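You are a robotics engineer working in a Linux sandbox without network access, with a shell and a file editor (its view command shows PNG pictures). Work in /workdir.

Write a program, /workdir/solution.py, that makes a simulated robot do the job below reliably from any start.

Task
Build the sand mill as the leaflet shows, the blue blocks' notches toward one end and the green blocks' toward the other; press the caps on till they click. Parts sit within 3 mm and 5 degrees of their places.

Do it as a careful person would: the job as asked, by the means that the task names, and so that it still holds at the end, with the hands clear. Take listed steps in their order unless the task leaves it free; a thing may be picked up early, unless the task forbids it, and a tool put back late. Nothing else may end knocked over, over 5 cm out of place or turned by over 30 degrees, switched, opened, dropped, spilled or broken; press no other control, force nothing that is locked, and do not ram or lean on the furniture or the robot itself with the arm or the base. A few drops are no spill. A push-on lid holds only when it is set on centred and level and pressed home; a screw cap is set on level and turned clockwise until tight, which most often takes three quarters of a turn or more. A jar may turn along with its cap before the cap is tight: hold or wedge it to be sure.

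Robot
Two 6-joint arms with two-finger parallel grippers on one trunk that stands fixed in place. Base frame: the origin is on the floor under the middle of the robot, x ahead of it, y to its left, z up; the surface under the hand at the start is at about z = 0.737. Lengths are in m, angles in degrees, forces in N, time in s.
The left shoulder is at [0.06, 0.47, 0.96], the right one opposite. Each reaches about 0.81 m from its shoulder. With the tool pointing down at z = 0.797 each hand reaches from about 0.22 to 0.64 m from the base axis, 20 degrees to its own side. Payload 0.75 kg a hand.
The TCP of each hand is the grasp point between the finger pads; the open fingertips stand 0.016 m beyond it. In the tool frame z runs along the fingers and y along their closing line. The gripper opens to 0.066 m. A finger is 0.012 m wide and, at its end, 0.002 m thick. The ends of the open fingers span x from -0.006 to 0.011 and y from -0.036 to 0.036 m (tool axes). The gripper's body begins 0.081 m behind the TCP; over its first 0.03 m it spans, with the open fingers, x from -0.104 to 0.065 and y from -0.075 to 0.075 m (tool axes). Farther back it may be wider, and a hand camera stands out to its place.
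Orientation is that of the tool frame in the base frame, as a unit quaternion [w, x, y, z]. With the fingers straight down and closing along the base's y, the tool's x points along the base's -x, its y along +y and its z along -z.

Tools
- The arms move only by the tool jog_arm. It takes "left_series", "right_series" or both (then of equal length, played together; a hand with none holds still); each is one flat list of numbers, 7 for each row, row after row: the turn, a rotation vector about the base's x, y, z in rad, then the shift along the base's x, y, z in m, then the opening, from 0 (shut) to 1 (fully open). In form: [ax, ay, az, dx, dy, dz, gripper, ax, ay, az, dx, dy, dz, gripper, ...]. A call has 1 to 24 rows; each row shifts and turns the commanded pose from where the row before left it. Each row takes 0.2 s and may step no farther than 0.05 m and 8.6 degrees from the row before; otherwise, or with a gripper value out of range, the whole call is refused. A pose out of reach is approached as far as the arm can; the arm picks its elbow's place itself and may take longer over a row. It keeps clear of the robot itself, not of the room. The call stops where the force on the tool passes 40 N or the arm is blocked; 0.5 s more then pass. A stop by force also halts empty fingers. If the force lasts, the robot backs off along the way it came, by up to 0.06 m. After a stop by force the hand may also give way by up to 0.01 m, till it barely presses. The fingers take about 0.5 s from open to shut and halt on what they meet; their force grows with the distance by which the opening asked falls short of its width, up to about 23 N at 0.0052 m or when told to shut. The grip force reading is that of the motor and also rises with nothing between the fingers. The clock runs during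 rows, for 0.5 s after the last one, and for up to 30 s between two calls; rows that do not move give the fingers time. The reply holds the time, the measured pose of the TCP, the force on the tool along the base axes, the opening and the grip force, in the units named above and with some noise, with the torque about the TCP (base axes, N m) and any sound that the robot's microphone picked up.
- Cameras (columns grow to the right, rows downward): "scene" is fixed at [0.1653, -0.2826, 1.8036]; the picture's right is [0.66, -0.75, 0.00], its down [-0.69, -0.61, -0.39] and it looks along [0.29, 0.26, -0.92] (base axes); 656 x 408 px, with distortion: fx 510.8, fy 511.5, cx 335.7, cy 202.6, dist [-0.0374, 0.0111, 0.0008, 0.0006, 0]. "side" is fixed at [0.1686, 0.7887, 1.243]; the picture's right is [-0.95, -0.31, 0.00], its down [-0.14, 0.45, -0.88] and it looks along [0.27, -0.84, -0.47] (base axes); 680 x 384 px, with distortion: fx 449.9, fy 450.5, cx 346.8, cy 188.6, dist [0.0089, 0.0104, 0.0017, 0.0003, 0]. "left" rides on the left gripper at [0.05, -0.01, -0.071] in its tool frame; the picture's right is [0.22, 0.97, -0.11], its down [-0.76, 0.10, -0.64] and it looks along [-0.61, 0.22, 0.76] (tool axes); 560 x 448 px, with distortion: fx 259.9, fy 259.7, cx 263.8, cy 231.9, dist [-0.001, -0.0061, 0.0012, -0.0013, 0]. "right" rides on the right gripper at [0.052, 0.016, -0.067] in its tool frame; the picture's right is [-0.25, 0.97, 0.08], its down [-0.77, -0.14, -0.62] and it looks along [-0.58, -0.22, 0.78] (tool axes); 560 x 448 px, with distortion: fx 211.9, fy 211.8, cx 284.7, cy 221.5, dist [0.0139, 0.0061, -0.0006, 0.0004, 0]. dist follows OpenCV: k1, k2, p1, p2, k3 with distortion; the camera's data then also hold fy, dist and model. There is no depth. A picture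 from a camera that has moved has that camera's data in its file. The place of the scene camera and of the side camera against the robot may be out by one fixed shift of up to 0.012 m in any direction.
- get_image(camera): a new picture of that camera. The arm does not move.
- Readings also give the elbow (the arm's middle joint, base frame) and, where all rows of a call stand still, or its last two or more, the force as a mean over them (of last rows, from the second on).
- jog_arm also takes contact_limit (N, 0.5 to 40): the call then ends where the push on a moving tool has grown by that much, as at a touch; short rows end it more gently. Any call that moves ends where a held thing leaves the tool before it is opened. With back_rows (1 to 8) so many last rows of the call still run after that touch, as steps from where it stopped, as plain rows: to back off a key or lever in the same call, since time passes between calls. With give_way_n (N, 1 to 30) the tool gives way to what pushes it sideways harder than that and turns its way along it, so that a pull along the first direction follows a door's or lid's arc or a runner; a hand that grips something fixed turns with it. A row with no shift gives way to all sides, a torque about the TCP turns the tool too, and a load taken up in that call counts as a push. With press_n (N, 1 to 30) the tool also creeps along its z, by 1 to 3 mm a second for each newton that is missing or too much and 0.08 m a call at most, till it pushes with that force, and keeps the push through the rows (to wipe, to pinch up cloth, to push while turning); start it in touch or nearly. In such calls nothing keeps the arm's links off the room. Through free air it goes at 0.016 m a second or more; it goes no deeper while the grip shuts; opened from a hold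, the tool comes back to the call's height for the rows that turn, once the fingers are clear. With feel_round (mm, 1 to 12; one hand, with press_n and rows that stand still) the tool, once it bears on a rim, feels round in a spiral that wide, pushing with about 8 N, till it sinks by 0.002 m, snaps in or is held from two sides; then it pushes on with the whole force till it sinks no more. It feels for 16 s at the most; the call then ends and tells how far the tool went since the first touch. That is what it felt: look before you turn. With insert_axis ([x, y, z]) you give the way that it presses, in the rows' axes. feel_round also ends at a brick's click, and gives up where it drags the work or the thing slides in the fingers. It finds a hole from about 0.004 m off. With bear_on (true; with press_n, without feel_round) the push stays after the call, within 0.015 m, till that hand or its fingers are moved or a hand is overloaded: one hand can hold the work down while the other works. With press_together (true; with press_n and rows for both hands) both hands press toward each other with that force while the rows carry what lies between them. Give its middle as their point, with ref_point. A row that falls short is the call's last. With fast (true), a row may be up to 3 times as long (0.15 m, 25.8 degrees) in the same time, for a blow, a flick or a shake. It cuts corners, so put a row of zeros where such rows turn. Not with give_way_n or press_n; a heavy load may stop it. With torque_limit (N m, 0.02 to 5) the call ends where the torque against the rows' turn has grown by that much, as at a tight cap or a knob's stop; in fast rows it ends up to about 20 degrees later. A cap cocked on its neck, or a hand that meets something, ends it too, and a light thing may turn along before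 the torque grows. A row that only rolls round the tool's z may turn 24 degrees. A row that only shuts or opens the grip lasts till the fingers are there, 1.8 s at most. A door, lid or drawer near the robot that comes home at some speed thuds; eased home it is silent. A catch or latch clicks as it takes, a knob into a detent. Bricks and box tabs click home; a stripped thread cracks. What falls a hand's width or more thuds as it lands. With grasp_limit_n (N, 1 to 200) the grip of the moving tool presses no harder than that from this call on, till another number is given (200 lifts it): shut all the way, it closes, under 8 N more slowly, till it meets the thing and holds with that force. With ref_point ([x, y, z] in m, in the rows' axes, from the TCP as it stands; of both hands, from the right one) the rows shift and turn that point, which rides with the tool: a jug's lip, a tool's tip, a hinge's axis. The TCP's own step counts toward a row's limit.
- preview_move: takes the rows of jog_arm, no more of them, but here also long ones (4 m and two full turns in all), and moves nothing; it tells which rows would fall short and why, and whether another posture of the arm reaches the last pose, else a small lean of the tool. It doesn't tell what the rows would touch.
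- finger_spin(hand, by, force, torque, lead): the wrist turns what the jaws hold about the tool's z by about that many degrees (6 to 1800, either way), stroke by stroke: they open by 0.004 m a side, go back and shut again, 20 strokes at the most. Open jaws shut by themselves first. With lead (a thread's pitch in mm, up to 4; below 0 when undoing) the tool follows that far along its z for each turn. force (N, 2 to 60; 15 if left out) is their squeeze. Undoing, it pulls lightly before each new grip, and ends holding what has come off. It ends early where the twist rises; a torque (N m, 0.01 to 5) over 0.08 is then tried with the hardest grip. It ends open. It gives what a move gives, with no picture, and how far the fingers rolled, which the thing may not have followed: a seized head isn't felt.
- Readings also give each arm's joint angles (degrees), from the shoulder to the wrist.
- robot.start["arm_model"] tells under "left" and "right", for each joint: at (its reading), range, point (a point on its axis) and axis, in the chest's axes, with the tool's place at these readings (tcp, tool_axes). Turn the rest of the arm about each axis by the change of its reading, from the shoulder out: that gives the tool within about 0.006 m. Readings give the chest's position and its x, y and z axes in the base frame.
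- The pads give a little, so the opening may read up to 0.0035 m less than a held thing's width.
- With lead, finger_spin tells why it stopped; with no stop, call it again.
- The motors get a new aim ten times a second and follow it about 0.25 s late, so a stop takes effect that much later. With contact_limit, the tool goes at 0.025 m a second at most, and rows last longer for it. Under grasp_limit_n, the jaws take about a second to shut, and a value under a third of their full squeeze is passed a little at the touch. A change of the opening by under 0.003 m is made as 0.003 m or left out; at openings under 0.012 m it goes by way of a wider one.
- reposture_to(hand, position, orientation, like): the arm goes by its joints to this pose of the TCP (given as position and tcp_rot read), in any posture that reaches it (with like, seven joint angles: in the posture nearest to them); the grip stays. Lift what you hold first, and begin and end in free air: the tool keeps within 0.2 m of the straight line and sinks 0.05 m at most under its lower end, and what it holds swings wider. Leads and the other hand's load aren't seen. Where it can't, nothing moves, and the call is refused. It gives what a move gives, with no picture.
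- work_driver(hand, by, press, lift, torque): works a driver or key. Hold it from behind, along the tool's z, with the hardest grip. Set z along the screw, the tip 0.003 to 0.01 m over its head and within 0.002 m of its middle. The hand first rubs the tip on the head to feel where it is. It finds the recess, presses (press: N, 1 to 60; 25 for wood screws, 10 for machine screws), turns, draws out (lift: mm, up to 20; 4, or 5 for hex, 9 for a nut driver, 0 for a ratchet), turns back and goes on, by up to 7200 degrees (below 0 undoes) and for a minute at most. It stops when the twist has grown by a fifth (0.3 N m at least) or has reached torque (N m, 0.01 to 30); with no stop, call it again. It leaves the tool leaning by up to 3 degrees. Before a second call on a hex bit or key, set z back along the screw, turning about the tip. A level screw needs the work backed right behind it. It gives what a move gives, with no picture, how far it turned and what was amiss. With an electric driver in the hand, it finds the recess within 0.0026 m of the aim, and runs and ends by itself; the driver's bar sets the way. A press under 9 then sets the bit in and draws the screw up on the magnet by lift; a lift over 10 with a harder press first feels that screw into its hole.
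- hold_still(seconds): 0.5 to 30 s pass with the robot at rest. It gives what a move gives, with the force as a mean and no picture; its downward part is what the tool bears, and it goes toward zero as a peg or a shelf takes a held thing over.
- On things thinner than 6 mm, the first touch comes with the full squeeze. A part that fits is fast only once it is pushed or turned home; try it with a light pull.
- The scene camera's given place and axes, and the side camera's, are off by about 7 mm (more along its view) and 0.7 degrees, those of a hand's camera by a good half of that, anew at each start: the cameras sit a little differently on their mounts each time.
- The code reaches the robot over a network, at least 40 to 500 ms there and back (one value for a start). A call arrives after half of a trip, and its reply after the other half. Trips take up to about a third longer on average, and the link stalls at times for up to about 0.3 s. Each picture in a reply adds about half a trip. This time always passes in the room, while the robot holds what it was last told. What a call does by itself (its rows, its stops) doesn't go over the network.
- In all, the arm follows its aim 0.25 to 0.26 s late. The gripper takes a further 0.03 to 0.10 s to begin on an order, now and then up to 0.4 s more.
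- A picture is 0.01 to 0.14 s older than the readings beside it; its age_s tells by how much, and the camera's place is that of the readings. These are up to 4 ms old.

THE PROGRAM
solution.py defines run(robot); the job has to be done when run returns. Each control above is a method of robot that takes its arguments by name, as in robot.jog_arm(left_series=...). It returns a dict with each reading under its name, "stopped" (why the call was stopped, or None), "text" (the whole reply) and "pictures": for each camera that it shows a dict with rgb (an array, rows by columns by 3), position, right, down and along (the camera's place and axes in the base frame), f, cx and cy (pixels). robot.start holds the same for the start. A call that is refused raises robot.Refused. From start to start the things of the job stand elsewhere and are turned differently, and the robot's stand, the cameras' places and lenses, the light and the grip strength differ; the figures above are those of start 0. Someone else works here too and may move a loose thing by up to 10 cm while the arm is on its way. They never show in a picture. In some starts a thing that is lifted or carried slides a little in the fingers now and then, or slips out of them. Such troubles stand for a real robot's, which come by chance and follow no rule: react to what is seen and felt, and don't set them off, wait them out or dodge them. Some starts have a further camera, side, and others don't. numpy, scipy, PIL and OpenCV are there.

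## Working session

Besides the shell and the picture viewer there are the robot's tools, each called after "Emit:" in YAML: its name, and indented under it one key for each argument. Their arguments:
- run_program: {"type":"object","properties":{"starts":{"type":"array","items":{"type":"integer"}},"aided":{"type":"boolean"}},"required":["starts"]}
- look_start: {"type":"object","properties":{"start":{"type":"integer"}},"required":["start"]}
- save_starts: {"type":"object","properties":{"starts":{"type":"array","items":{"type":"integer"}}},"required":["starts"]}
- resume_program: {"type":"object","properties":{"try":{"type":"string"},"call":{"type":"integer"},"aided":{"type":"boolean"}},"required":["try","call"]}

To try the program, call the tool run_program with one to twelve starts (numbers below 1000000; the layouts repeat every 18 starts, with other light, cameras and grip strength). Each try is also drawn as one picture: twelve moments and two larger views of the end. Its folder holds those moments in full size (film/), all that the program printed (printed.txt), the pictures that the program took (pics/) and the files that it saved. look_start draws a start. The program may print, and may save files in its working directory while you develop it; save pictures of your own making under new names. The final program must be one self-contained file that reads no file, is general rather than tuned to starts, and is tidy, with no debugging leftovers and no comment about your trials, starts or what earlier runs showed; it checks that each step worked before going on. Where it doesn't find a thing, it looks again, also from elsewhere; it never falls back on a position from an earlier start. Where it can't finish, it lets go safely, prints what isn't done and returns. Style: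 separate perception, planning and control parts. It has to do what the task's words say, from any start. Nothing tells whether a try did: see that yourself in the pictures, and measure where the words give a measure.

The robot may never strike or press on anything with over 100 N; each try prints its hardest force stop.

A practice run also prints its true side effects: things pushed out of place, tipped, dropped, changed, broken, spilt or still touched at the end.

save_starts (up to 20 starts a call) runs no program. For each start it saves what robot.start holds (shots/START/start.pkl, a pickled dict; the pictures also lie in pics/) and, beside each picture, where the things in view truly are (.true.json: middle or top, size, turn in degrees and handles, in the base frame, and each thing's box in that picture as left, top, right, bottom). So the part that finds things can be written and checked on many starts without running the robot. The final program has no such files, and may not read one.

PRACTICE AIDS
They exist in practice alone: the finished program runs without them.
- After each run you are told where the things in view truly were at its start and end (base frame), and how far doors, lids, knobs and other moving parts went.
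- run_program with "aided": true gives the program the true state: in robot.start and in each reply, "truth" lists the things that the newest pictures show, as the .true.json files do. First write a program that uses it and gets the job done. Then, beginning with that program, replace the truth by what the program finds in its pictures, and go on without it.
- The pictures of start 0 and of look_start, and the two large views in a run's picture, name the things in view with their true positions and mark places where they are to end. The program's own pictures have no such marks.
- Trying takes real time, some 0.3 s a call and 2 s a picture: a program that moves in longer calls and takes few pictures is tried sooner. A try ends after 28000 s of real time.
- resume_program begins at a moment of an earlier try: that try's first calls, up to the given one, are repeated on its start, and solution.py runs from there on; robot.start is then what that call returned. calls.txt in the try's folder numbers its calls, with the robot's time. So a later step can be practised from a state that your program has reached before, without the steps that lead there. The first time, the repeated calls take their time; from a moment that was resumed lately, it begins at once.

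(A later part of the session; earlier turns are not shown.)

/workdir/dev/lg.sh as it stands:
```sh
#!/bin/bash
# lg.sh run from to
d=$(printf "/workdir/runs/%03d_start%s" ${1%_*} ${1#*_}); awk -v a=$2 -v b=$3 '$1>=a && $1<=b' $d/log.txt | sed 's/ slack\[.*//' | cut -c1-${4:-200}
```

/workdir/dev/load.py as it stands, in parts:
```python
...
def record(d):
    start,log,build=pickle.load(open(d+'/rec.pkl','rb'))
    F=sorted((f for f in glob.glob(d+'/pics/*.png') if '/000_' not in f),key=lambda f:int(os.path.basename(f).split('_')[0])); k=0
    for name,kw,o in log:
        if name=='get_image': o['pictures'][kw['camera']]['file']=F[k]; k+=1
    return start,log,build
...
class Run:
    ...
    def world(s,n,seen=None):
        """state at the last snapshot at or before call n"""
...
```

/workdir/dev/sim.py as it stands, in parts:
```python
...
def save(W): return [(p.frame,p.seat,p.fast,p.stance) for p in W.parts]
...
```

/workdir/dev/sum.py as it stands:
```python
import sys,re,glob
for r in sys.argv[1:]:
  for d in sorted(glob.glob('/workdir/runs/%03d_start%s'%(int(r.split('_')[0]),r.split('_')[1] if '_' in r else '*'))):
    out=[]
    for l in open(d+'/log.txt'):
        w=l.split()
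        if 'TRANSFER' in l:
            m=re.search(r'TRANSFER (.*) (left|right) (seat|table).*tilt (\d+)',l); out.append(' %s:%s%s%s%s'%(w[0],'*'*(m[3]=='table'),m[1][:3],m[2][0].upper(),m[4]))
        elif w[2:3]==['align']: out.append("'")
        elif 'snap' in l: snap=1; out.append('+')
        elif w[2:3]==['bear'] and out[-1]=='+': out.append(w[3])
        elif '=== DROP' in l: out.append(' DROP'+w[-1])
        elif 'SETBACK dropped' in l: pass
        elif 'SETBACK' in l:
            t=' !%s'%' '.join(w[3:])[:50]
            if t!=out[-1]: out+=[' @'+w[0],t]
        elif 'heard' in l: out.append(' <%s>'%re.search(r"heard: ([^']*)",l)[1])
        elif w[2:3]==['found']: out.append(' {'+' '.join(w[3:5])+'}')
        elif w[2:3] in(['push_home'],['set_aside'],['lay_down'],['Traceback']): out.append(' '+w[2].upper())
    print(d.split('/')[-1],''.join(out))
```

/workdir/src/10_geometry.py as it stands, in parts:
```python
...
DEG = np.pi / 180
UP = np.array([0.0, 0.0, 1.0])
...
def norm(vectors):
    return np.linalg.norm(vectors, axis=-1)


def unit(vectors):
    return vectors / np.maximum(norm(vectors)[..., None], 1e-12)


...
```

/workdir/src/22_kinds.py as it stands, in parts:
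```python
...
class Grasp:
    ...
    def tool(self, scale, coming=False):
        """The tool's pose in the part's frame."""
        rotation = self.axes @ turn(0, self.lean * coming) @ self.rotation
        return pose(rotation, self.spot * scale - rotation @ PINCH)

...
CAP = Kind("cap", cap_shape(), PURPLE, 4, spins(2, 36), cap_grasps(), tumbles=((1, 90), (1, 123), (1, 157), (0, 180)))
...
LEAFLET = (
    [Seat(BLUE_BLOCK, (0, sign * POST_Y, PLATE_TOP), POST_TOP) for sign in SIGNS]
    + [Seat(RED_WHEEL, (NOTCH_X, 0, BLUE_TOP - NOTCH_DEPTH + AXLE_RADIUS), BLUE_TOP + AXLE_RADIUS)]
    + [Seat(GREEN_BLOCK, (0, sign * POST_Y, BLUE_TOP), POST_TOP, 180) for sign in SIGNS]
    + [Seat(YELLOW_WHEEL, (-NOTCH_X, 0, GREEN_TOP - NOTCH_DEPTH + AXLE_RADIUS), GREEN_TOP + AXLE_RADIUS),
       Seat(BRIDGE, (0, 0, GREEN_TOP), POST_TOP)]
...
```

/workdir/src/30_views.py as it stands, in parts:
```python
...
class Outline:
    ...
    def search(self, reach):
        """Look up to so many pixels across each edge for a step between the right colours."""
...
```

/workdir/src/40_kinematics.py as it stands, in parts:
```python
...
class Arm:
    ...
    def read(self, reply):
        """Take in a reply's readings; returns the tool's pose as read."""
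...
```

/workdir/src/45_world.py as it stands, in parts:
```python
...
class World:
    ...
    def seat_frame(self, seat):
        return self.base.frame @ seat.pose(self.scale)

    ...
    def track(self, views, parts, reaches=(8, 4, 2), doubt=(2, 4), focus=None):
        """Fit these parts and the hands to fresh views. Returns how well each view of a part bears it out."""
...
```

Emit:
run_program:
  starts: [118,119,120,121,122,123,124,125]
  aided: true

```text
start 118: the program ran to its end; ended at 1513 s after 815 calls; force stops 0; side effects: none; picture: runs/022_start118/film.png
truly, at the start (base frame, m): mill base middle [0.467, -0.049, 0.84], turned -153.0 degrees; blue side block middle [0.284, 0.121, 0.771], turned 80.0 degrees; blue side block middle [0.504, 0.137, 0.771], turned 177.0 degrees; green side block middle [0.369, 0.168, 0.784], turned 68.0 degrees; green side block middle [0.223, -0.068, 0.784], turned -52.0 degrees; red paddle wheel middle [0.289, -0.295, 0.797], turned 80.0 degrees; yellow paddle wheel middle [0.273, -0.388, 0.797], turned 80.0 degrees; mill bridge middle [0.493, -0.196, 0.763], turned -168.0 degrees; sand hopper middle [0.475, -0.39, 0.773], turned -129.0 degrees; post cap middle [0.459, 0.212, 0.755], turned -114.0 degrees; post cap middle [0.409, 0.094, 0.755], turned -3.0 degrees; post cap middle [0.471, 0.072, 0.755], turned 175.0 degrees; post cap middle [0.351, 0.341, 0.755], turned -15.0 degrees; wheel rest middle [0.282, -0.339, 0.774], turned -100.0 degrees; sand pail handle middle [0.718, -0.552, 0.874], turned to 93.0 degrees (shut 93.0, open -93.0); sand pail middle [0.751, -0.514, 0.817], turned -41.0 degrees
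truly, at the end (base frame, m): mill base middle [0.292, 0.002, 0.84], turned -118.0 degrees; blue side block middle [0.322, -0.015, 0.787], turned 62.0 degrees; blue side block middle [0.26, 0.018, 0.787], turned 62.0 degrees; green side block middle [0.322, -0.015, 0.851], turned 62.0 degrees; green side block middle [0.26, 0.018, 0.851], turned 62.0 degrees; red paddle wheel middle [0.299, 0.016, 0.804], turned 62.0 degrees; yellow paddle wheel middle [0.284, -0.013, 0.881], turned -118.0 degrees; mill bridge middle [0.292, 0.001, 0.907], turned -118.0 degrees; sand hopper middle [0.292, 0.001, 0.944], turned -118.0 degrees; post cap middle [0.239, -0.021, 0.934], turned 115.0 degrees; post cap middle [0.282, 0.058, 0.934], turned -14.0 degrees; post cap middle [0.301, -0.055, 0.934], turned 157.0 degrees; post cap middle [0.344, 0.025, 0.934], turned 63.0 degrees; wheel rest middle [0.282, -0.341, 0.774], turned -100.0 degrees
truly, parts that move: sand pail handle turns from 93 (shut) to -93 (open) degrees: 93 at the start, 93 to 93 on the way, 93 at the end
Setback: the green block has slid too far in the fingers
Setback: the yellow wheel isn't where it was
Setback: right arm: the part slipped out of the fingers
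Setback: the cap isn't where it was
The sand mill is built.
cpu 120 pics 298 calls 815 setbacks 4

start 119: the program ran to its end; ended at 886 s after 612 calls; force stops 0; side effects: none; picture: runs/022_start119/film.png
truly, at the start (base frame, m): mill base middle [0.402, -0.169, 0.839], turned 175.0 degrees; blue side block middle [0.562, 0.278, 0.767], turned -137.0 degrees; blue side block middle [0.341, 0.116, 0.767], turned 94.0 degrees; green side block middle [0.259, 0.087, 0.781], turned 102.0 degrees; green side block middle [0.436, 0.028, 0.781], turned 30.0 degrees; red paddle wheel middle [0.322, -0.322, 0.794], turned 102.0 degrees; yellow paddle wheel middle [0.343, -0.419, 0.794], turned 102.0 degrees; mill bridge middle [0.518, -0.37, 0.759], turned -99.0 degrees; sand hopper middle [0.584, -0.596, 0.769], turned -114.0 degrees; post cap middle [0.475, 0.216, 0.75], turned -174.0 degrees; post cap middle [0.567, 0.146, 0.75], turned -5.0 degrees; post cap middle [0.343, 0.336, 0.75], turned -16.0 degrees; post cap middle [0.413, 0.113, 0.75], turned -156.0 degrees; wheel rest middle [0.332, -0.368, 0.77], turned -78.0 degrees; leaflet middle [0.742, -0.192, 0.872], turned -87.0 degrees
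truly, at the end (base frame, m): mill base middle [0.353, -0.106, 0.839], turned 144.0 degrees; blue side block middle [0.332, -0.136, 0.784], turned -36.0 degrees; blue side block middle [0.375, -0.075, 0.784], turned -35.0 degrees; green side block middle [0.332, -0.135, 0.851], turned -36.0 degrees; green side block middle [0.375, -0.075, 0.851], turned -36.0 degrees; red paddle wheel middle [0.368, -0.114, 0.802], turned -35.0 degrees; yellow paddle wheel middle [0.339, -0.096, 0.883], turned -36.0 degrees; mill bridge middle [0.353, -0.105, 0.91], turned -36.0 degrees; sand hopper middle [0.354, -0.105, 0.949], turned -36.0 degrees; post cap middle [0.336, -0.048, 0.939], turned 78.0 degrees; post cap middle [0.37, -0.164, 0.939], turned 8.0 degrees; post cap middle [0.414, -0.103, 0.939], turned -173.0 degrees; post cap middle [0.293, -0.108, 0.939], turned -100.0 degrees; wheel rest middle [0.332, -0.369, 0.77], turned -78.0 degrees
truly, parts that move: sand pail handle turns from 93 (shut) to -93 (open) degrees: 93 at the start, 93 to 93 on the way, 93 at the end
The sand mill is built.
cpu 76 pics 215 calls 612 setbacks 0

start 120: the program ran to its end; ended at 987 s after 675 calls; force stops 0; side effects: none; picture: runs/022_start120/film.png
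truly, at the start (base frame, m): mill base middle [0.457, 0.005, 0.847], turned -84.0 degrees; blue side block middle [0.587, 0.272, 0.773], turned 7.0 degrees; blue side block middle [0.445, 0.197, 0.773], turned -79.0 degrees; green side block middle [0.299, 0.242, 0.786], turned 89.0 degrees; green side block middle [0.213, 0.218, 0.786], turned 101.0 degrees; red paddle wheel middle [0.427, -0.215, 0.8], turned 68.0 degrees; yellow paddle wheel middle [0.388, -0.31, 0.8], turned 68.0 degrees; mill bridge middle [0.559, -0.295, 0.764], turned -97.0 degrees; sand hopper middle [0.564, -0.442, 0.775], turned -22.0 degrees; post cap middle [0.335, 0.084, 0.755], turned -91.0 degrees; post cap middle [0.398, 0.205, 0.755], turned -153.0 degrees; post cap middle [0.492, 0.342, 0.755], turned 103.0 degrees; post cap middle [0.427, 0.443, 0.755], turned 91.0 degrees; wheel rest middle [0.409, -0.26, 0.776], turned -112.0 degrees; leaflet middle [0.73, 0.008, 0.883], turned -90.0 degrees
truly, at the end (base frame, m): mill base middle [0.307, -0.017, 0.847], turned -100.0 degrees; blue side block middle [0.345, -0.024, 0.79], turned 79.0 degrees; blue side block middle [0.27, -0.01, 0.79], turned 80.0 degrees; green side block middle [0.345, -0.024, 0.859], turned 79.0 degrees; green side block middle [0.269, -0.009, 0.859], turned 80.0 degrees; red paddle wheel middle [0.309, 0.001, 0.809], turned 79.0 degrees; yellow paddle wheel middle [0.303, -0.033, 0.892], turned -101.0 degrees; mill bridge middle [0.306, -0.017, 0.919], turned -100.0 degrees; sand hopper middle [0.307, -0.017, 0.96], turned 80.0 degrees; post cap middle [0.278, 0.038, 0.949], turned -26.0 degrees; post cap middle [0.336, -0.072, 0.949], turned 42.0 degrees; post cap middle [0.26, -0.058, 0.949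], turned -95.0 degrees; post cap middle [0.353, 0.025, 0.949], turned -87.0 degrees; wheel rest middle [0.408, -0.261, 0.776], turned -112.0 degrees
truly, parts that move: sand pail handle turns from 93 (shut) to -93 (open) degrees: 93 at the start, 93 to 93 on the way, 93 at the end
Setback: the blue block isn't where it was
The sand mill is built.
cpu 104 pics 243 calls 675 setbacks 1

start 121: the program ran to its end; ended at 922 s after 621 calls; force stops 0; side effects: none; picture: runs/022_start121/film.png
truly, at the start (base frame, m): mill base middle [0.473, -0.069, 0.825], turned -157.0 degrees; blue side block middle [0.531, 0.207, 0.757], turned -110.0 degrees; blue side block middle [0.45, 0.166, 0.757], turned -92.0 degrees; green side block middle [0.368, 0.085, 0.769], turned -77.0 degrees; green side block middle [0.64, 0.042, 0.769], turned -87.0 degrees; red paddle wheel middle [0.333, -0.28, 0.782], turned 98.0 degrees; yellow paddle wheel middle [0.345, -0.374, 0.782], turned 98.0 degrees; mill bridge middle [0.608, -0.26, 0.749], turned 44.0 degrees; sand hopper middle [0.461, -0.536, 0.759], turned -6.0 degrees; post cap middle [0.36, 0.36, 0.74], turned 29.0 degrees; post cap middle [0.449, 0.074, 0.74], turned -32.0 degrees; post cap middle [0.642, 0.351, 0.74], turned 54.0 degrees; post cap middle [0.534, 0.298, 0.74], turned -83.0 degrees; wheel rest middle [0.339, -0.324, 0.76], turned -82.0 degrees
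truly, at the end (base frame, m): mill base middle [0.39, -0.048, 0.825], turned 158.0 degrees; blue side block middle [0.403, -0.016, 0.772], turned -22.0 degrees; blue side block middle [0.377, -0.081, 0.772], turned -22.0 degrees; green side block middle [0.377, -0.082, 0.836], turned -22.0 degrees; green side block middle [0.404, -0.015, 0.836], turned -22.0 degrees; red paddle wheel middle [0.405, -0.054, 0.79], turned -22.0 degrees; yellow paddle wheel middle [0.376, -0.042, 0.867], turned 158.0 degrees; mill bridge middle [0.391, -0.048, 0.892], turned 158.0 degrees; sand hopper middle [0.39, -0.048, 0.93], turned 158.0 degrees; post cap middle [0.362, 0.002, 0.919], turned -95.0 degrees; post cap middle [0.335, -0.064, 0.919], turned 39.0 degrees; post cap middle [0.446, -0.032, 0.919], turned 57.0 degrees; post cap middle [0.419, -0.098, 0.919], turned -50.0 degrees; wheel rest middle [0.339, -0.325, 0.76], turned -83.0 degrees
truly, parts that move: sand pail handle turns from 93 (shut) to -93 (open) degrees: 93 at the start, 93 to 93 on the way, 93 at the end
Setback: the cap isn't where it was
The sand mill is built.
cpu 87 pics 219 calls 621 setbacks 1

start 122: the program ran to its end; ended at 1362 s after 762 calls; force stops 0; side effects: none; picture: runs/022_start122/film.png
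truly, at the start (base frame, m): mill base middle [0.391, -0.145, 0.836], turned -69.0 degrees; blue side block middle [0.224, 0.081, 0.763], turned -85.0 degrees; blue side block middle [0.587, 0.006, 0.763], turned -95.0 degrees; green side block middle [0.388, 0.148, 0.776], turned 104.0 degrees; green side block middle [0.607, 0.194, 0.776], turned 99.0 degrees; red paddle wheel middle [0.33, -0.34, 0.79], turned 83.0 degrees; yellow paddle wheel middle [0.318, -0.44, 0.79], turned 83.0 degrees; mill bridge middle [0.507, -0.418, 0.754], turned -68.0 degrees; sand hopper middle [0.596, -0.563, 0.765], turned 35.0 degrees; post cap middle [0.44, 0.259, 0.745], turned -35.0 degrees; post cap middle [0.387, 0.25, 0.745], turned -115.0 degrees; post cap middle [0.354, 0.096, 0.745], turned 38.0 degrees; post cap middle [0.633, 0.304, 0.745], turned -76.0 degrees; wheel rest middle [0.325, -0.387, 0.766], turned -97.0 degrees
truly, at the end (base frame, m): mill base middle [0.332, -0.083, 0.836], turned -89.0 degrees; blue side block middle [0.37, -0.082, 0.779], turned 90.0 degrees; blue side block middle [0.295, -0.083, 0.779], turned 91.0 degrees; green side block middle [0.295, -0.083, 0.847], turned 91.0 degrees; green side block middle [0.37, -0.083, 0.847], turned 91.0 degrees; red paddle wheel middle [0.333, -0.065, 0.798], turned 91.0 degrees; yellow paddle wheel middle [0.333, -0.099, 0.88], turned 91.0 degrees; mill bridge middle [0.332, -0.082, 0.907], turned 91.0 degrees; sand hopper middle [0.332, -0.081, 0.947], turned 91.0 degrees; post cap middle [0.371, -0.13, 0.936], turned -14.0 degrees; post cap middle [0.369, -0.034, 0.936], turned 73.0 degrees; post cap middle [0.295, -0.131, 0.936], turned 86.0 degrees; post cap middle [0.294, -0.035, 0.936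], turned -155.0 degrees; wheel rest middle [0.325, -0.388, 0.766], turned -97.0 degrees
truly, parts that move: sand pail handle turns from 93 (shut) to -93 (open) degrees: 93 at the start, 93 to 93 on the way, 93 at the end
Setback: the bridge isn't where it was
Setback: the cap isn't where it was
The sand mill is built.
cpu 116 pics 287 calls 762 setbacks 2

start 123: the program ran to its end; ended at 885 s after 590 calls; force stops 0; side effects: none; picture: runs/022_start123/film.png
truly, at the start (base frame, m): mill base middle [0.362, -0.082, 0.83], turned -97.0 degrees; blue side block middle [0.371, 0.188, 0.766], turned -84.0 degrees; blue side block middle [0.542, 0.064, 0.766], turned 33.0 degrees; green side block middle [0.456, 0.17, 0.778], turned -50.0 degrees; green side block middle [0.459, -0.131, 0.778], turned 88.0 degrees; red paddle wheel middle [0.3, -0.287, 0.79], turned 84.0 degrees; yellow paddle wheel middle [0.291, -0.376, 0.79], turned 84.0 degrees; mill bridge middle [0.437, -0.341, 0.759], turned -39.0 degrees; sand hopper middle [0.39, -0.532, 0.768], turned 81.0 degrees; post cap middle [0.22, 0.07, 0.751], turned -101.0 degrees; post cap middle [0.223, 0.303, 0.751], turned 161.0 degrees; post cap middle [0.464, -0.002, 0.751], turned 17.0 degrees; post cap middle [0.567, 0.186, 0.751], turned -32.0 degrees; wheel rest middle [0.296, -0.329, 0.769], turned -96.0 degrees
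truly, at the end (base frame, m): mill base middle [0.363, -0.081, 0.83], turned -96.0 degrees; blue side block middle [0.396, -0.084, 0.781], turned 84.0 degrees; blue side block middle [0.331, -0.077, 0.781], turned 84.0 degrees; green side block middle [0.33, -0.078, 0.841], turned 84.0 degrees; green side block middle [0.396, -0.085, 0.841], turned 83.0 degrees; red paddle wheel middle [0.365, -0.067, 0.797], turned 83.0 degrees; yellow paddle wheel middle [0.362, -0.096, 0.87], turned 83.0 degrees; mill bridge middle [0.363, -0.081, 0.894], turned -96.0 degrees; sand hopper middle [0.364, -0.081, 0.929], turned 84.0 degrees; post cap middle [0.392, -0.127, 0.919], turned -41.0 degrees; post cap middle [0.325, -0.12, 0.919], turned -81.0 degrees; post cap middle [0.335, -0.035, 0.919], turned 9.0 degrees; post cap middle [0.401, -0.043, 0.919], turned -51.0 degrees; wheel rest middle [0.296, -0.329, 0.769], turned -96.0 degrees
truly, parts that move: sand pail handle turns from 93 (shut) to -93 (open) degrees: 93 at the start, 93 to 93 on the way, 93 at the end
Setback: right arm: the part slipped out of the fingers
The sand mill is built.
cpu 86 pics 222 calls 590 setbacks 1

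start 124: the program ran to its end; ended at 1051 s after 629 calls; force stops 0; side effects: none; picture: runs/022_start124/film.png
truly, at the start (base frame, m): mill base middle [0.4, -0.128, 0.826], turned -84.0 degrees; blue side block middle [0.507, 0.191, 0.761], turned -80.0 degrees; blue side block middle [0.424, 0.171, 0.761], turned 102.0 degrees; green side block middle [0.332, 0.159, 0.773], turned -46.0 degrees; green side block middle [0.668, 0.149, 0.773], turned 3.0 degrees; red paddle wheel middle [0.355, -0.309, 0.785], turned 86.0 degrees; yellow paddle wheel middle [0.349, -0.399, 0.785], turned 86.0 degrees; mill bridge middle [0.604, -0.097, 0.753], turned 88.0 degrees; sand hopper middle [0.551, -0.498, 0.763], turned 108.0 degrees; post cap middle [0.414, 0.427, 0.745], turned -50.0 degrees; post cap middle [0.323, 0.328, 0.745], turned 158.0 degrees; post cap middle [0.382, 0.298, 0.745], turned -65.0 degrees; post cap middle [0.686, 0.276, 0.745], turned -9.0 degrees; wheel rest middle [0.352, -0.351, 0.764], turned -94.0 degrees
truly, at the end (base frame, m): mill base middle [0.311, -0.004, 0.826], turned -97.0 degrees; blue side block middle [0.277, 0.0, 0.776], turned 83.0 degrees; blue side block middle [0.345, -0.008, 0.776], turned 83.0 degrees; green side block middle [0.344, -0.008, 0.837], turned 83.0 degrees; green side block middle [0.278, 0.0, 0.837], turned 83.0 degrees; red paddle wheel middle [0.312, 0.011, 0.793], turned -97.0 degrees; yellow paddle wheel middle [0.31, -0.019, 0.866], turned -97.0 degrees; mill bridge middle [0.311, -0.005, 0.891], turned 83.0 degrees; sand hopper middle [0.31, -0.005, 0.927], turned 83.0 degrees; post cap middle [0.272, -0.043, 0.917], turned 24.0 degrees; post cap middle [0.35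, 0.035, 0.917], turned 93.0 degrees; post cap middle [0.339, -0.051, 0.917], turned 160.0 degrees; post cap middle [0.283, 0.043, 0.917], turned -72.0 degrees; wheel rest middle [0.352, -0.353, 0.764], turned -94.0 degrees
truly, parts that move: sand pail handle turns from 93 (shut) to -93 (open) degrees: 93 at the start, 93 to 93 on the way, 93 at the end
The sand mill is built.
cpu 75 pics 236 calls 629 setbacks 0

start 125: the program ran to its end; ended at 879 s after 620 calls; force stops 0; side effects: none; picture: runs/022_start125/film.png
truly, at the start (base frame, m): mill base middle [0.498, -0.141, 0.828], turned 39.0 degrees; blue side block middle [0.365, 0.137, 0.763], turned -69.0 degrees; blue side block middle [0.451, 0.269, 0.763], turned 95.0 degrees; green side block middle [0.305, -0.013, 0.775], turned 94.0 degrees; green side block middle [0.46, 0.044, 0.775], turned -115.0 degrees; red paddle wheel middle [0.291, -0.229, 0.787], turned 94.0 degrees; yellow paddle wheel middle [0.297, -0.318, 0.787], turned 95.0 degrees; mill bridge middle [0.42, -0.367, 0.755], turned 91.0 degrees; sand hopper middle [0.449, -0.542, 0.765], turned 162.0 degrees; post cap middle [0.539, 0.084, 0.747], turned -126.0 degrees; post cap middle [0.613, 0.104, 0.747], turned -55.0 degrees; post cap middle [0.349, 0.291, 0.747], turned 110.0 degrees; post cap middle [0.271, 0.306, 0.747], turned 20.0 degrees; wheel rest middle [0.294, -0.271, 0.766], turned -86.0 degrees; leaflet middle [0.748, 0.001, 0.867], turned -90.0 degrees
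truly, at the end (base frame, m): mill base middle [0.354, -0.079, 0.828], turned -25.0 degrees; blue side block middle [0.369, -0.048, 0.778], turned -25.0 degrees; blue side block middle [0.34, -0.109, 0.778], turned -25.0 degrees; green side block middle [0.369, -0.048, 0.838], turned -25.0 degrees; green side block middle [0.34, -0.109, 0.838], turned -25.0 degrees; red paddle wheel middle [0.367, -0.085, 0.794], turned 155.0 degrees; yellow paddle wheel middle [0.34, -0.073, 0.867], turned -25.0 degrees; mill bridge middle [0.354, -0.078, 0.892], turned -25.0 degrees; sand hopper middle [0.355, -0.078, 0.927], turned 155.0 degrees; post cap middle [0.379, -0.127, 0.918], turned -165.0 degrees; post cap middle [0.408, -0.066, 0.918], turned -15.0 degrees; post cap middle [0.301, -0.091, 0.918], turned 49.0 degrees; post cap middle [0.33, -0.03, 0.918], turned -128.0 degrees; wheel rest middle [0.294, -0.272, 0.766], turned -86.0 degrees
truly, parts that move: sand pail handle turns from 93 (shut) to -93 (open) degrees: 93 at the start, 93 to 93 on the way, 93 at the end
Setback: the bridge isn't where it was
The sand mill is built.
cpu 88 pics 222 calls 620 setbacks 1
```

```bash
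cd /workdir && python3 dev/sum.py 22; cat dev/trk.py
```

```text
022_start118  70:*bluL15 89:*greL0 108:*basL45 125:*basR45 150:*basR45 172:bluL40' 212:bluL30'' 267:redR9' 301:greL30'' 354:greL0 @369 !the green block has slid too far in the fingers SET_ASIDE 381:greL0' 416:yelL13 @422 !the yellow wheel isn't where it was {True 0} 443:yelR1' 485:briR0 @499 !right arm: the part slipped out of the fingers {True 0} 523:briR0' 564:capL15'+24 599:capL0'+12 636:capL0 @644 !the cap isn't where it was {True 0} 667:capL0''+24 720:capL35''+30 775:hopR14'
022_start119  70:*basR45 91:*bluL0 114:bluL39' 159:*bluL0 181:bluL55' 218:redR4' 271:greR14' 315:greR14' 358:yelR13' 395:briR0' 429:capL30'+12 467:capL14'+12 501:capL44'+18 538:capL44'+12 574:hopR0'
022_start120  71:*capL0 94:*basL60 113:*basL45 133:*basR60 159:*bluL15 180:bluL47'' @224 !the blue block isn't where it was {True None} 250:*bluL0 271:bluL55' 312:redR11' 344:greL29' 381:greR29' 421:yelR1' 455:briR0' 492:capL30'+18 537:capL15'+18 571:capL15'+12 605:capL0'+12 638:hopR14'
022_start121  70:*greL14 91:*basR45 114:bluL55' 155:bluL29' 196:redR4' 229:greL39' 269:greL39' 312:yelR2' 347:briR15' 387:capL34'+12 420:capL14'+18 459:capL44'+12 513:capL34 @520 !the cap isn't where it was {True 0} 542:capL34''+12 584:hopR15'
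022_start122  70:*basR45 90:*bluL0 113:bluL55' 150:*bluR40 174:bluR47' 217:redR4' 251:greL30'''' 330:greL14' 373:yelR12' 409:briR0 @414 !the bridge isn't where it was {True 0} 437:briR0' 469:capL45 @478 !the cap isn't where it was {True 0} 499:capL45'+18 534:capL34'+12 569:capL15'''''+30 685:capL14'+12 721:hopR0'
022_start123  70:bluL30' 108:bluR29 @120 !right arm: the part slipped out of the fingers {True 0} 144:bluR29'' 199:redR8' 235:greR29' 270:greL15' 310:yelR12' 341:briR0' 374:capL45''+12 434:capL34'+12 467:capL34'+18 506:capL35''+6 557:hopR14'
022_start124  70:*basR45 92:bluL39'' 145:*bluL0 167:bluL47' 207:redR9' 243:greL14' 279:*greL40 303:greL14' 337:yelR3' 369:briR29' 406:capL35'+18 452:capL0'''+12 520:capL0'+12 554:capL35'+24 595:hopR15'
022_start125  70:*greL0 89:*basR45 111:*basR45 134:bluL39' 174:bluL39' 219:redR8' 252:greL44' 289:greL29' 334:yelR13' 368:briR0 @373 !the bridge isn't where it was {True 0} 394:briR15' 426:capL34'+12 465:capL34'+12 503:capL45''+18 551:capL35'+12 587:hopR0'
exec(open('/workdir/dev/load.py').read())
# trk.py run name : when a thing truly moved
R=Run(sys.argv[1]); last=None
for i,(n,k,o) in enumerate(R.log):
    for t in (o.get('truth') or []) if isinstance(o,dict) and n=='get_image' else []:
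        if sys.argv[2] in t['name']:
            if last is None or norm(np.array(t['centre'])-last[1])>0.003: print('seen',last and last[0],'->',i+1,t['centre'],t.get('tilt'),t.get('size')); last=[i+1,np.array(t['centre'])]
            last[0]=i+1
```

```bash
cd /workdir && dev/lg.sh 22_122 575 686 240 | grep -v "settle\|align" | sed 's/ d\[[-0-9. ]*\] e/ e/2; s/ bri .*//; s/miss \[[-0-9.]* *[-0-9.]* *[-0-9.]* /miss [/' | cut -c1-150; echo; dev/lg.sh 22_120 195 250 200 | grep -v "settle" | cut -c1-170
```

```text
 575 1078 glide z755 miss [-1.2 0.4 0.2] F [0.9 -0.8 2.3]
 576 1078 see l cap 77 d[0. 0.5 -1.3] e[7.4 -3.1 0.3]
 577 1081 grip 0.0 -> 17.6
 578 1083 glide z790 miss [-0.1 0.8 -1.5] F [1.4 -0.6 -5.4]
 578 1083 insert
 579 1083 see l cap 62 d[-0. -0. 0. -0.4 0.7 2.8] e[6.9 -2.7 -3.4]
 579 1083 carry_over
 583 1095 see l cap 77 d[0. -0. 0. -0.9 0.2 0.8] e[4.4 1.2 -4.8]
 583 1095 carry_over
 589 1105 see lr cap 54/87 d[-0. 0. -0. 1.4 0.8 -4.9] e[3.2 1.1 -1.1] bas 90/65 e[4.8 -1.1 -0.4]-0.3
 590 1108 glide z959 miss [0.9 -0. -1.2] F [11.3 -15. 2.1]
 594 1111 see lr cap 80/90 d[-0. -0. -0. 1.5 -0.8 0. ] e[4.6 -0.7 -0.5] bas 92/65 e[4.8 -1.5 -0.5]-0.3
 599 1116 see lr cap 70/90 d[-0. -0. -0. 0.1 -0.1 0. ] e[4. -1.4 -1.1] bas 90/67 e[4.9 -1.4 -0.5]-0.3
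 600 1120 glide z945 miss [0.1 0.1 -5.4] F [8.2 -12.1 5.2]
 602 1120 see lr cap 83/91 d[0. -0.1 0. -0.1 0.1 0.2] e[4.7 -1.4 -0.8] bas 84/54 e[5. -1.5 -0.5]-0.3
 604 1120 see lr cap 76/91 d[0. -0.1 -0. 0. 0. -0. ] e[4.7 -1.4 -0.8] bas 86/56 e[5. -1.5 -0.5]-0.3
 605 1124 glide z956 miss [0.9 -0.3 1.1] F [-10. 12.2 -2.3]
 608 1126 see lr cap 80/76 d[0. -0. 0. -0.1 -0. 0.1] e[4.7 -0.9 -0.7] bas 88/55 e[4.9 -1.4 -0.5]-0.3
 609 1129 glide z943 miss [0.1 0.7 -7.8] F [7.7 -9.3 6.6]
 611 1129 see lr cap 80/88 d[-0. -0.1 -0. -0.1 -0. 0.1] e[4.7 -0.7 -0.7] bas 83/54 e[5.2 -1.6 -0.5]-0.3
 613 1129 see lr cap 80/91 d[0. -0.1 0. 0. 0. -0.1] e[4.8 -0.6 -0.9] bas 78/55 e[5.1 -1.7 -0.5]-0.3
 614 1134 glide z956 miss [-0.7 -0.5 0.9] F [-9.2 13.2 -3. ]
 618 1136 see lr cap 65/90 d[-0. -0. -0. -0.9 0.4 -0.3] e[4.1 -0.5 -1.4] bas 91/57 e[5.1 -1.5 -0.5]-0.3
 622 1141 see lr cap 77/85 d[-0. -0. 0. 1. -0.4 0.3] e[4.5 -0.7 -1.2] bas 86/57 e[5. -1.5 -0.5]-0.3
 630 1150 see lr cap 86/82 d[0. -0. 0. -0.1 -0. 0.1] e[4.1 -0.9 -1.5] bas 91/56 e[5.1 -1.6 -0.5]-0.3
 634 1155 see lr cap 70/77 d[-0. -0. 0. 0. 0.2 -0.1] e[4.6 -1.3 -1.6] bas 92/56 e[5. -1.5 -0.5]-0.3
 635 1158 glide z943 miss [0.4 0.2 -8. ] F [7.6 -11.2 6.3]
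 637 1158 see lr cap 80/90 d[-0. -0.1 -0. -0.2 -0.1 0.1] e[3.8 -1. -0.6] bas 84/54 e[5.1 -1.6 -0.5]-0.3
 639 1158 see lr cap 77/90 d[-0. -0.1 -0. 0.1 -0. -0.1] e[3.9 -0.9 -0.7] bas 84/59 e[5. -1.8 -0.5]-0.3
 640 1163 glide z956 miss [0.8 0.5 0.7] F [-9.3 12.7 -3.3]
 647 1169 see lr cap 46/88 d[-0. -0. -0. -1.1 0.4 -0.3] e[4.3 0.1 -1.6] bas 90/54 e[5. -1.6 -0.5]-0.3
 652 1175 see lr cap 63/78 d[-0. -0. -0. -0.2 0.3 -0.1] e[3.6 -0.2 -1.5] bas 93/58 e[5.1 -1.6 -0.5]-0.4
 656 1179 see lr cap 66/85 d[-0. -0. -0. 0. -0. 0.] e[4.1 0.6 -1.4] bas 87/56 e[5. -1.6 -0.5]-0.4
 657 1183 glide z943 miss [-0.2 0.9 -7.5] F [3.1 -5.1 14.2]
 659 1183 see lr cap 73/75 d[0. -0.1 0. -0. 0.2 0.3] e[4.2 0.1 -2. ] bas 86/51 e[5.5 -1.7 -0.5]-0.3
 661 1183 see lr cap 74/76 d[0. -0. 0. -0. 0.1 0.1] e[4. 0.1 -1.3] bas 83/51 e[5.9 -0.7 -0.5]-0.3
 662 1187 glide z956 miss [1.4 0. 0.4] F [-9.4 12.5 -3.2]
 665 1189 see lr cap 73/65 d[0. -0. 0. 0.1 0. -0.1] e[3.3 -0. -2. ] bas 92/67 e[5. -0.6 -0.5]-0.4
 672 1197 see lr cap 73/57 d[0. -0. 0. -0. 0. 0.] e[3.7 0.7 -1.9] bas 87/59 e[5. -0.6 -0.5]-0.4
 673 1201 glide z943 miss [-0.3 0. -6.2] F [3.5 -3.8 12.7]
 675 1201 see lr cap 87/64 d[-0. -0. -0. -2.5 0.5 4.6] e[3.5 0.6 -1.6] bas 84/43 e[5.2 -0.7 -0.5]-0.3
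 675 1201 press
 676 1204 bear 6 moved [0.5 0.2 0. -0.4 0.8 -5.6] F [4.6 -4.5 6.7]
 677 1206 bear 12 moved [0.5 0.2 0. -0.4 0.8 -5.9] F [-4.4 6.4 5.8]
 678 1208 bear 18 moved [0.5 0.4 0. -0.4 0.9 -6. ] F [-5.1 6.3 8.8]
 679 1209 bear 24 moved [0.5 0.4 0.1 -0.2 1.4 -6.9] F [-4.3 5. 13.6]
 680 1211 ## ['heard: snap']
 680 1211 bear 30 moved [0.8 0.6 0. -0.1 1.2 -7.5] F [-0.4 1.9 20.1]
 681 1213 bear 0 moved [-0. 0.1 -0. -0.2 -0.1 -0. ] F [5.8 -7.3 4.1]
 681 1213 release
 682 1215 grip 32.7 -> 32.4
 685 1217 see ss bas 38/75 d[-0. -0.1 -1.6] e[5.2 -2.3 -0.5]-0.4
 685 1217 TRANSFER cap left seat cost 2.9 from [640.2 301.7] to [299.3 -38. ] spot [0. 0. 9.5] tilt 14 lean 0
 685 1217 seize

 195 316 see lr blu 94/94 d[-0.2 -0.1 -0.2 -0.1 0.3 -0.1] e[4.3 -2. 1. ]-0.7 bas 93/81 d[0.2 0.1 -0.3] e[3.9 -2.6 -1.2]-0.1
 196 317 glide z996 miss [-0.3 -0.1 0.1 0. 0.3 2.3] F [0.7 0. 2.4]
 196 317 align
 200 319 see lr blu 95/91 d[-0. 0.1 -0. -0. 0.1 0.3] e[4.9 -2.2 1.3]-0.0 bas 95/85 d[0. -0.1 0. ] e[3.8 -2.6 -1.2]-0.0
 201 321 glide z982 miss [1.1 0.1 -0.1 -1.5 1.5 -9.9] F [-2.3 4.3 10. ]
 203 321 see lr blu 95/92 d[-0.2 -0.9 -0.2 -1.1 0.3 0.2] e[3.9 -2.7 1.1]0.0 bas 96/81 d[-0. 1.8 -0.6] e[4.8 -2.3 -1.1]-0.1
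 205 321 see lr blu 93/94 d[-0. 0. -0.1 0.1 -0. -0.1] e[4. -2.7 1.1]0.1 bas 96/86 d[0. 0.4 -0.1] e[5.1 -2.4 -1.1]-0.0
 206 323 glide z996 miss [-0.1 0.2 0.2 0.4 0.4 1.4] F [-1.1 -0.2 -6.6]
 206 323 align
 208 323 see lr blu 96/90 d[-0.2 -0.1 -0.2 -0. 0.2 -0.3] e[4.8 -2.2 2.1]-0.4 bas 96/88 d[-0. -1.7 0.4] e[4.2 -3. -1.2]-0.1
 209 325 glide z982 miss [-0.1 -0.1 0.2 -0.6 -0.5 2. ] F [1.4 -0.3 2.6]
 211 325 see lr blu 94/94 d[0.1 0. 0.1 -0.1 -0. 0.3] e[4.1 -2.4 2.2]-0.3 bas 96/84 d[-0. -0.3 0.2] e[4. -2.9 -1.1]-0.1
 212 327 glide z962 miss [-0. -0.1 0.1 -0.1 -0.6 1.1] F [1. -0.6 3.6]
 213 328 glide z942 miss [-0.1 0. 0.1 -0.1 -0.3 1.7] F [1.7 -0.5 3. ]
 214 330 glide z922 miss [-0.1 0.2 0. -0. -0.4 -0.2] F [0.8 -0.6 3.1]
 215 331 glide z902 miss [-0.2 0.1 -0.2 -0.6 -0.1 -0.6] F [0.7 -1.4 2.7]
 216 332 glide z882 miss [0. -0.1 -0.1 0.4 0.3 0.8] F [0.5 -1.1 3.2]
 217 334 glide z862 miss [-0. -0.1 0. 0.4 0.5 0.8] F [1.5 -0.8 3.2]
 218 335 glide z842 miss [-0.1 0.2 -0.1 -0.6 0.6 1.7] F [0.9 -1.4 2.8]
 219 336 glide z822 miss [-0. 0.1 -0.1 0.4 -0.1 -0.4] F [0.4 -0.5 3.5]
 220 338 glide z804 miss [0.3 0.1 0.3 -0.7 0.4 -2.4] F [-5.9 6. 6.4]
 220 338 release
 221 339 grip 35.2 -> 34.8
 224 341 see lr blu 46/38 d[0. 0.2 0.5] e[4.3 -2.6 0.8]-0.3 bas 96/93 d[0. 0.3 -0.2] e[4.3 -3.1 -1.1]-0.1
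 224 341 !!SETBACK the blue block isn't where it was
 224 341 back_out
 224 341 release
 225 342 grip 35.2 -> 34.8
 228 344 see ss bas 80/27 d[-0.1 -0.4 0.5] e[3.9 -2.6 -1.1]-0.2
 228 344 FIND blue block
 250 390 found True None seated [349.4 -26.3 789. ] e[3.4 -2.3 -1. ]-0.2 TRUE [([0.346, -0.024, 0.79], 80.0, 0), ([0.445, 0.197, 0.773], -79.0, 0)]
 250 390 TRANSFER blue block left table cost 9.2 from [450.4 194.8] to [490. 180.] spot [0. 0. 36.] tilt 0 lean 0
 250 390 seize
```

```bash
cd /workdir && export OMP_NUM_THREADS=1 OPENBLAS_NUM_THREADS=1 && cat > dev/t_caps.py <<'E'
exec(open('/workdir/dev/load.py').read())
import re
for d in sorted(sum((glob.glob('/workdir/runs/%03d_*'%int(r)) for r in sys.argv[1:]),[])):
    start,log,_=pickle.load(open(d+'/rec.pkl','rb')); L=open(d+'/log.txt').read().split('\n'); out=[]; cur=None
    for l in L:
        w=l.split()
        if 'TRANSFER' in l:
            cur=None
            if 'cap' in l and 'seat' in l: cur=[]; out.append(cur); cur.append(' %s:p%s'%(w[0],re.search(r'tilt (\d+)',l)[1])); last=None
        elif cur is not None and w[2:3]==['see'] and ' bas ' in l:
            T=[t for k in(1,2) for t in log[int(w[0])-k][2].get('truth') or [] if t['name']=='post cap']
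            if T:
                t=max(T,key=lambda t:t['centre'][2])['tilt']
                if t!=last: cur.append('/%d'%t); last=t
        elif cur is not None and w[2:3]==['align']: cur.append("'")
        elif cur is not None and 'snap' in l: cur.append('+')
        elif cur is not None and w[2:3]==['bear'] and cur[-1]=='+': F=np.array(re.search(r'F \[(.*)\]',l)[1].split(),float); cur.append('%s(%d)'%(w[3],norm(F)))
    print(d.split('/')[-1][1:].replace('start',''),''.join(sum(out,[])))
E
python3 dev/t_caps.py 18 19 21 22
```

```text
18_108  519:p29/1'/0/1/0+12(11) 573:p29/0'/1/0+18(13) 610:p14/0'/1/0+12(8) 645:p14/0'/1/5+18(15)
18_109 
18_110 
18_113  431:p30/0'/3'+12(9) 486:p14/0'/1+12(9) 516:p0/0'/1'+12(11) 564:p29/0'/1/0+18(15)
18_114  520:p0/0'/1/0+18(12) 552:p0/0'/1/0'/5+18(11) 597:p15/1''+12(13) 652:p29/1'/0+12(9)
18_115  353:p50/0'/1'/0/3'/4/3+12(8) 422:p15/0'+12(18) 457:p0/1'/0'+18(12) 498:p30/0'+12(9)
18_117  803:p14/1'/0/1+12(8) 840:p15/1'+12(8) 870:p30/0'/1+12(8) 902:p40/2'/1+6(6)
18_4 
19_109  386:p14/0'/1+18(11)/0 434:p49/0'/1'/0+18(14) 479:p15/0'+12(12) 514:p14/0'/1'/0+12(14)
19_110  471:p15/0 512:p15/1'/0+12(13) 559:p15/0'/1/0+12(12) 604:p0/0'/1'/7+18(11)/0 710:p0/0'/1/11/12+24(12)/0
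19_117  519:p15/0'+12(13) 552:p15/0'/1/0+18(10) 585:p30/1'/0+18(11) 620:p49/1'/0+12(10)
19_4  404:p49/0 435:p49/0'/1+18(15)/0 476:p30/0'/1/3+12(10)/0 510:p50/0'/1/0'/1'/0'/1+12(9)/0
21_109  577:p34/0'/1/0+18(14) 625:p34/0'/1/6+24(17)/0 662:p0/0 697:p49/61'/60/61/70'/71/76'/77/91'/92/91/92/97'/98/97/90 1026:p0/0'+12(15)/90
21_111  714:p45/1'/0/3+12(7)/0 757:p34/0'+12(11) 800:p35/0 836:p35/0'/3+18(16)/0 868:p14/0'/1/0/1/0+18(11)
21_112  464:p44/0'+18(13) 503:p34/0 539:p34/0 567:p45/0'+18(10) 602:p44/0 644:p45/0'/1/4/5'/6/5+18(11)/0 720:p55/0 753:p55/1'/0/1/3'/4/3'/4+12(10)/0
21_116  603:p34/0'/1+12(12)/0 637:p14/0'/1+12(7)/0 675:p44/0'+12(9) 710:p34/0 770:p44/1'+12(11)/0
22_118  564:p15/0'/1/7+24(17)/0 599:p0/1'/0/3+12(14)/0 636:p0/0 667:p0/1'/0/1'/6+24(15)/0 720:p35/0'/1/6/7'/8/11+30(21)/0
22_119  429:p30/0'+12(8) 467:p14/0'+12(7) 501:p44/0'+18(16) 538:p44/0'/1+12(7)/0
22_120  492:p30/0'+18(14) 537:p15/0'+18(12) 571:p15/0'+12(10) 605:p0/0'/1+12(8)/0
22_121  387:p34/0'/1+12(14)/0 420:p14/1'/0+18(14) 459:p44/0'/1/0+12(8) 513:p34/0 542:p34/1'/0/1'/0+12(9)
22_122  469:p45/0 499:p45/0'/1/0+18(14) 534:p34/0'/1+12(13)/0 569:p15/0'/1'/0'/1/0/1/0'/5/6'/8+30(20)/0 685:p14/1'/0+12(9)
22_123  374:p45/1'/0/3'/4/3+12(10)/0 434:p34/0'+12(9) 467:p34/0'+18(12) 506:p35/0'/1/2'+6(9)/0
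22_124  406:p35/0'/1/0/4+18(12)/0 452:p0/0'/1'/0/1'/0/1+12(8)/0 520:p0/1'/0+12(10) 554:p35/1'/15+24(17)/0
22_125  426:p34/2'/1+12(10)/0 465:p34/1'/5+12(7)/0 503:p45/0'/1/0'/1+18(11)/0 551:p35/1'/0+12(8)
```

```bash
cd /workdir && export OMP_NUM_THREADS=1 OPENBLAS_NUM_THREADS=1 && cat > dev/t_bias.py <<'E'
exec(open('/workdir/dev/load.py').read())
import re
rows=[]
for d in sorted(sum((glob.glob('/workdir/runs/%03d_*'%int(r)) for r in sys.argv[1:]),[])):
    R=Run(d); log=R.log; L=open(d+'/log.txt').read().split('\n'); cur=None
    def caps(n): return [np.array(t['centre']) for k in(1,2) for t in log[n-k][2].get('truth') or [] if t['name']=='post cap']
    state=None
    for l in L:
        w=l.split()
        if len(w)<3 or not w[0].isdigit(): continue
        if 'TRANSFER' in l: cur=[] if 'cap' in l and 'seat' in l else None; state=None
        elif cur is None: continue
        elif w[2]=='align': state='a'; cur.append(None)
        elif w[2]=='glide' and state=='a': state='g'
        elif w[2]=='see' and state=='a': cur[-1]=int(w[0])
        elif 'snap' in l:
            n=int(w[0])
            for k,m in enumerate(cur):
                W,V,q=R.world(m,True); a=[a for a in W.arms if a.load][0]; cap=a.load
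                W.track(V,[W.parts[i] for i in q['which']],*q['a'],**q['k'])
                seat=min([s for s in LEAFLET if s.kind is CAP],key=lambda s:norm((W.seat_frame(s)-cap.frame)[:2,3]))
                C=caps(m)
                if not C: continue
                c=min(C,key=lambda c:norm(c-cap.middle))
                F=next((f for j in range(n+2,len(log)) if log[j-1][0]=='get_image' for f in caps(j) if norm((f-c)[:2])<0.006 and f[2]<c[2]-0.005),None)
                if F is None: continue
                true=(c-F)*(1,1,0); est=(cap.middle-W.seat_frame(seat)[:3,3])*(1,1,0); T=a.tool(); y=unit(T[:3,1]*(1,1,0)); x=np.cross(y,-UP)
                o=unit((V[-1].frame[:3,3]-c)*(1,1,0)); own=unit((V[0].frame[:3,3]-c)*(1,1,0))
                rows.append([k==len(cur)-1,k,*(1000*v@u for v in(true,true-est) for u in(x,y,o,np.cross(UP,o))),1000*norm(est),1000*norm(true),np.arccos(-T[2,2])/DEG*np.sign(T[2,0]),a.side])
            cur=None
A=np.array(rows,float); np.save('/tmp/bias.npy',A)
for name,m in(('all',A[:,0]>=0),('ok',A[:,0]==1),('fail',A[:,0]==0)): print(name,m.sum(),A[m,2:12].mean(0),'sd',A[m,2:10].std(0))
E
python3 dev/t_bias.py 18 19 22
```

```text
all 91 [ 0.22 -0.27 -0.05 -0.13  0.19 -0.25 -0.05 -0.1   0.45  0.93] sd [0.94 0.79 0.86 0.92 0.89 0.71 0.83 0.84]
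ok 67 [ 0.28 -0.15 -0.22 -0.05  0.26 -0.15 -0.22  0.    0.43  0.82] sd [0.75 0.63 0.74 0.67 0.72 0.53 0.73 0.56]
fail 24 [ 0.05 -0.59  0.44 -0.35 -0.02 -0.55  0.42 -0.39  0.53  1.25] sd [1.31 1.04 0.98 1.38 1.23 1.01 0.9  1.3 ]
```

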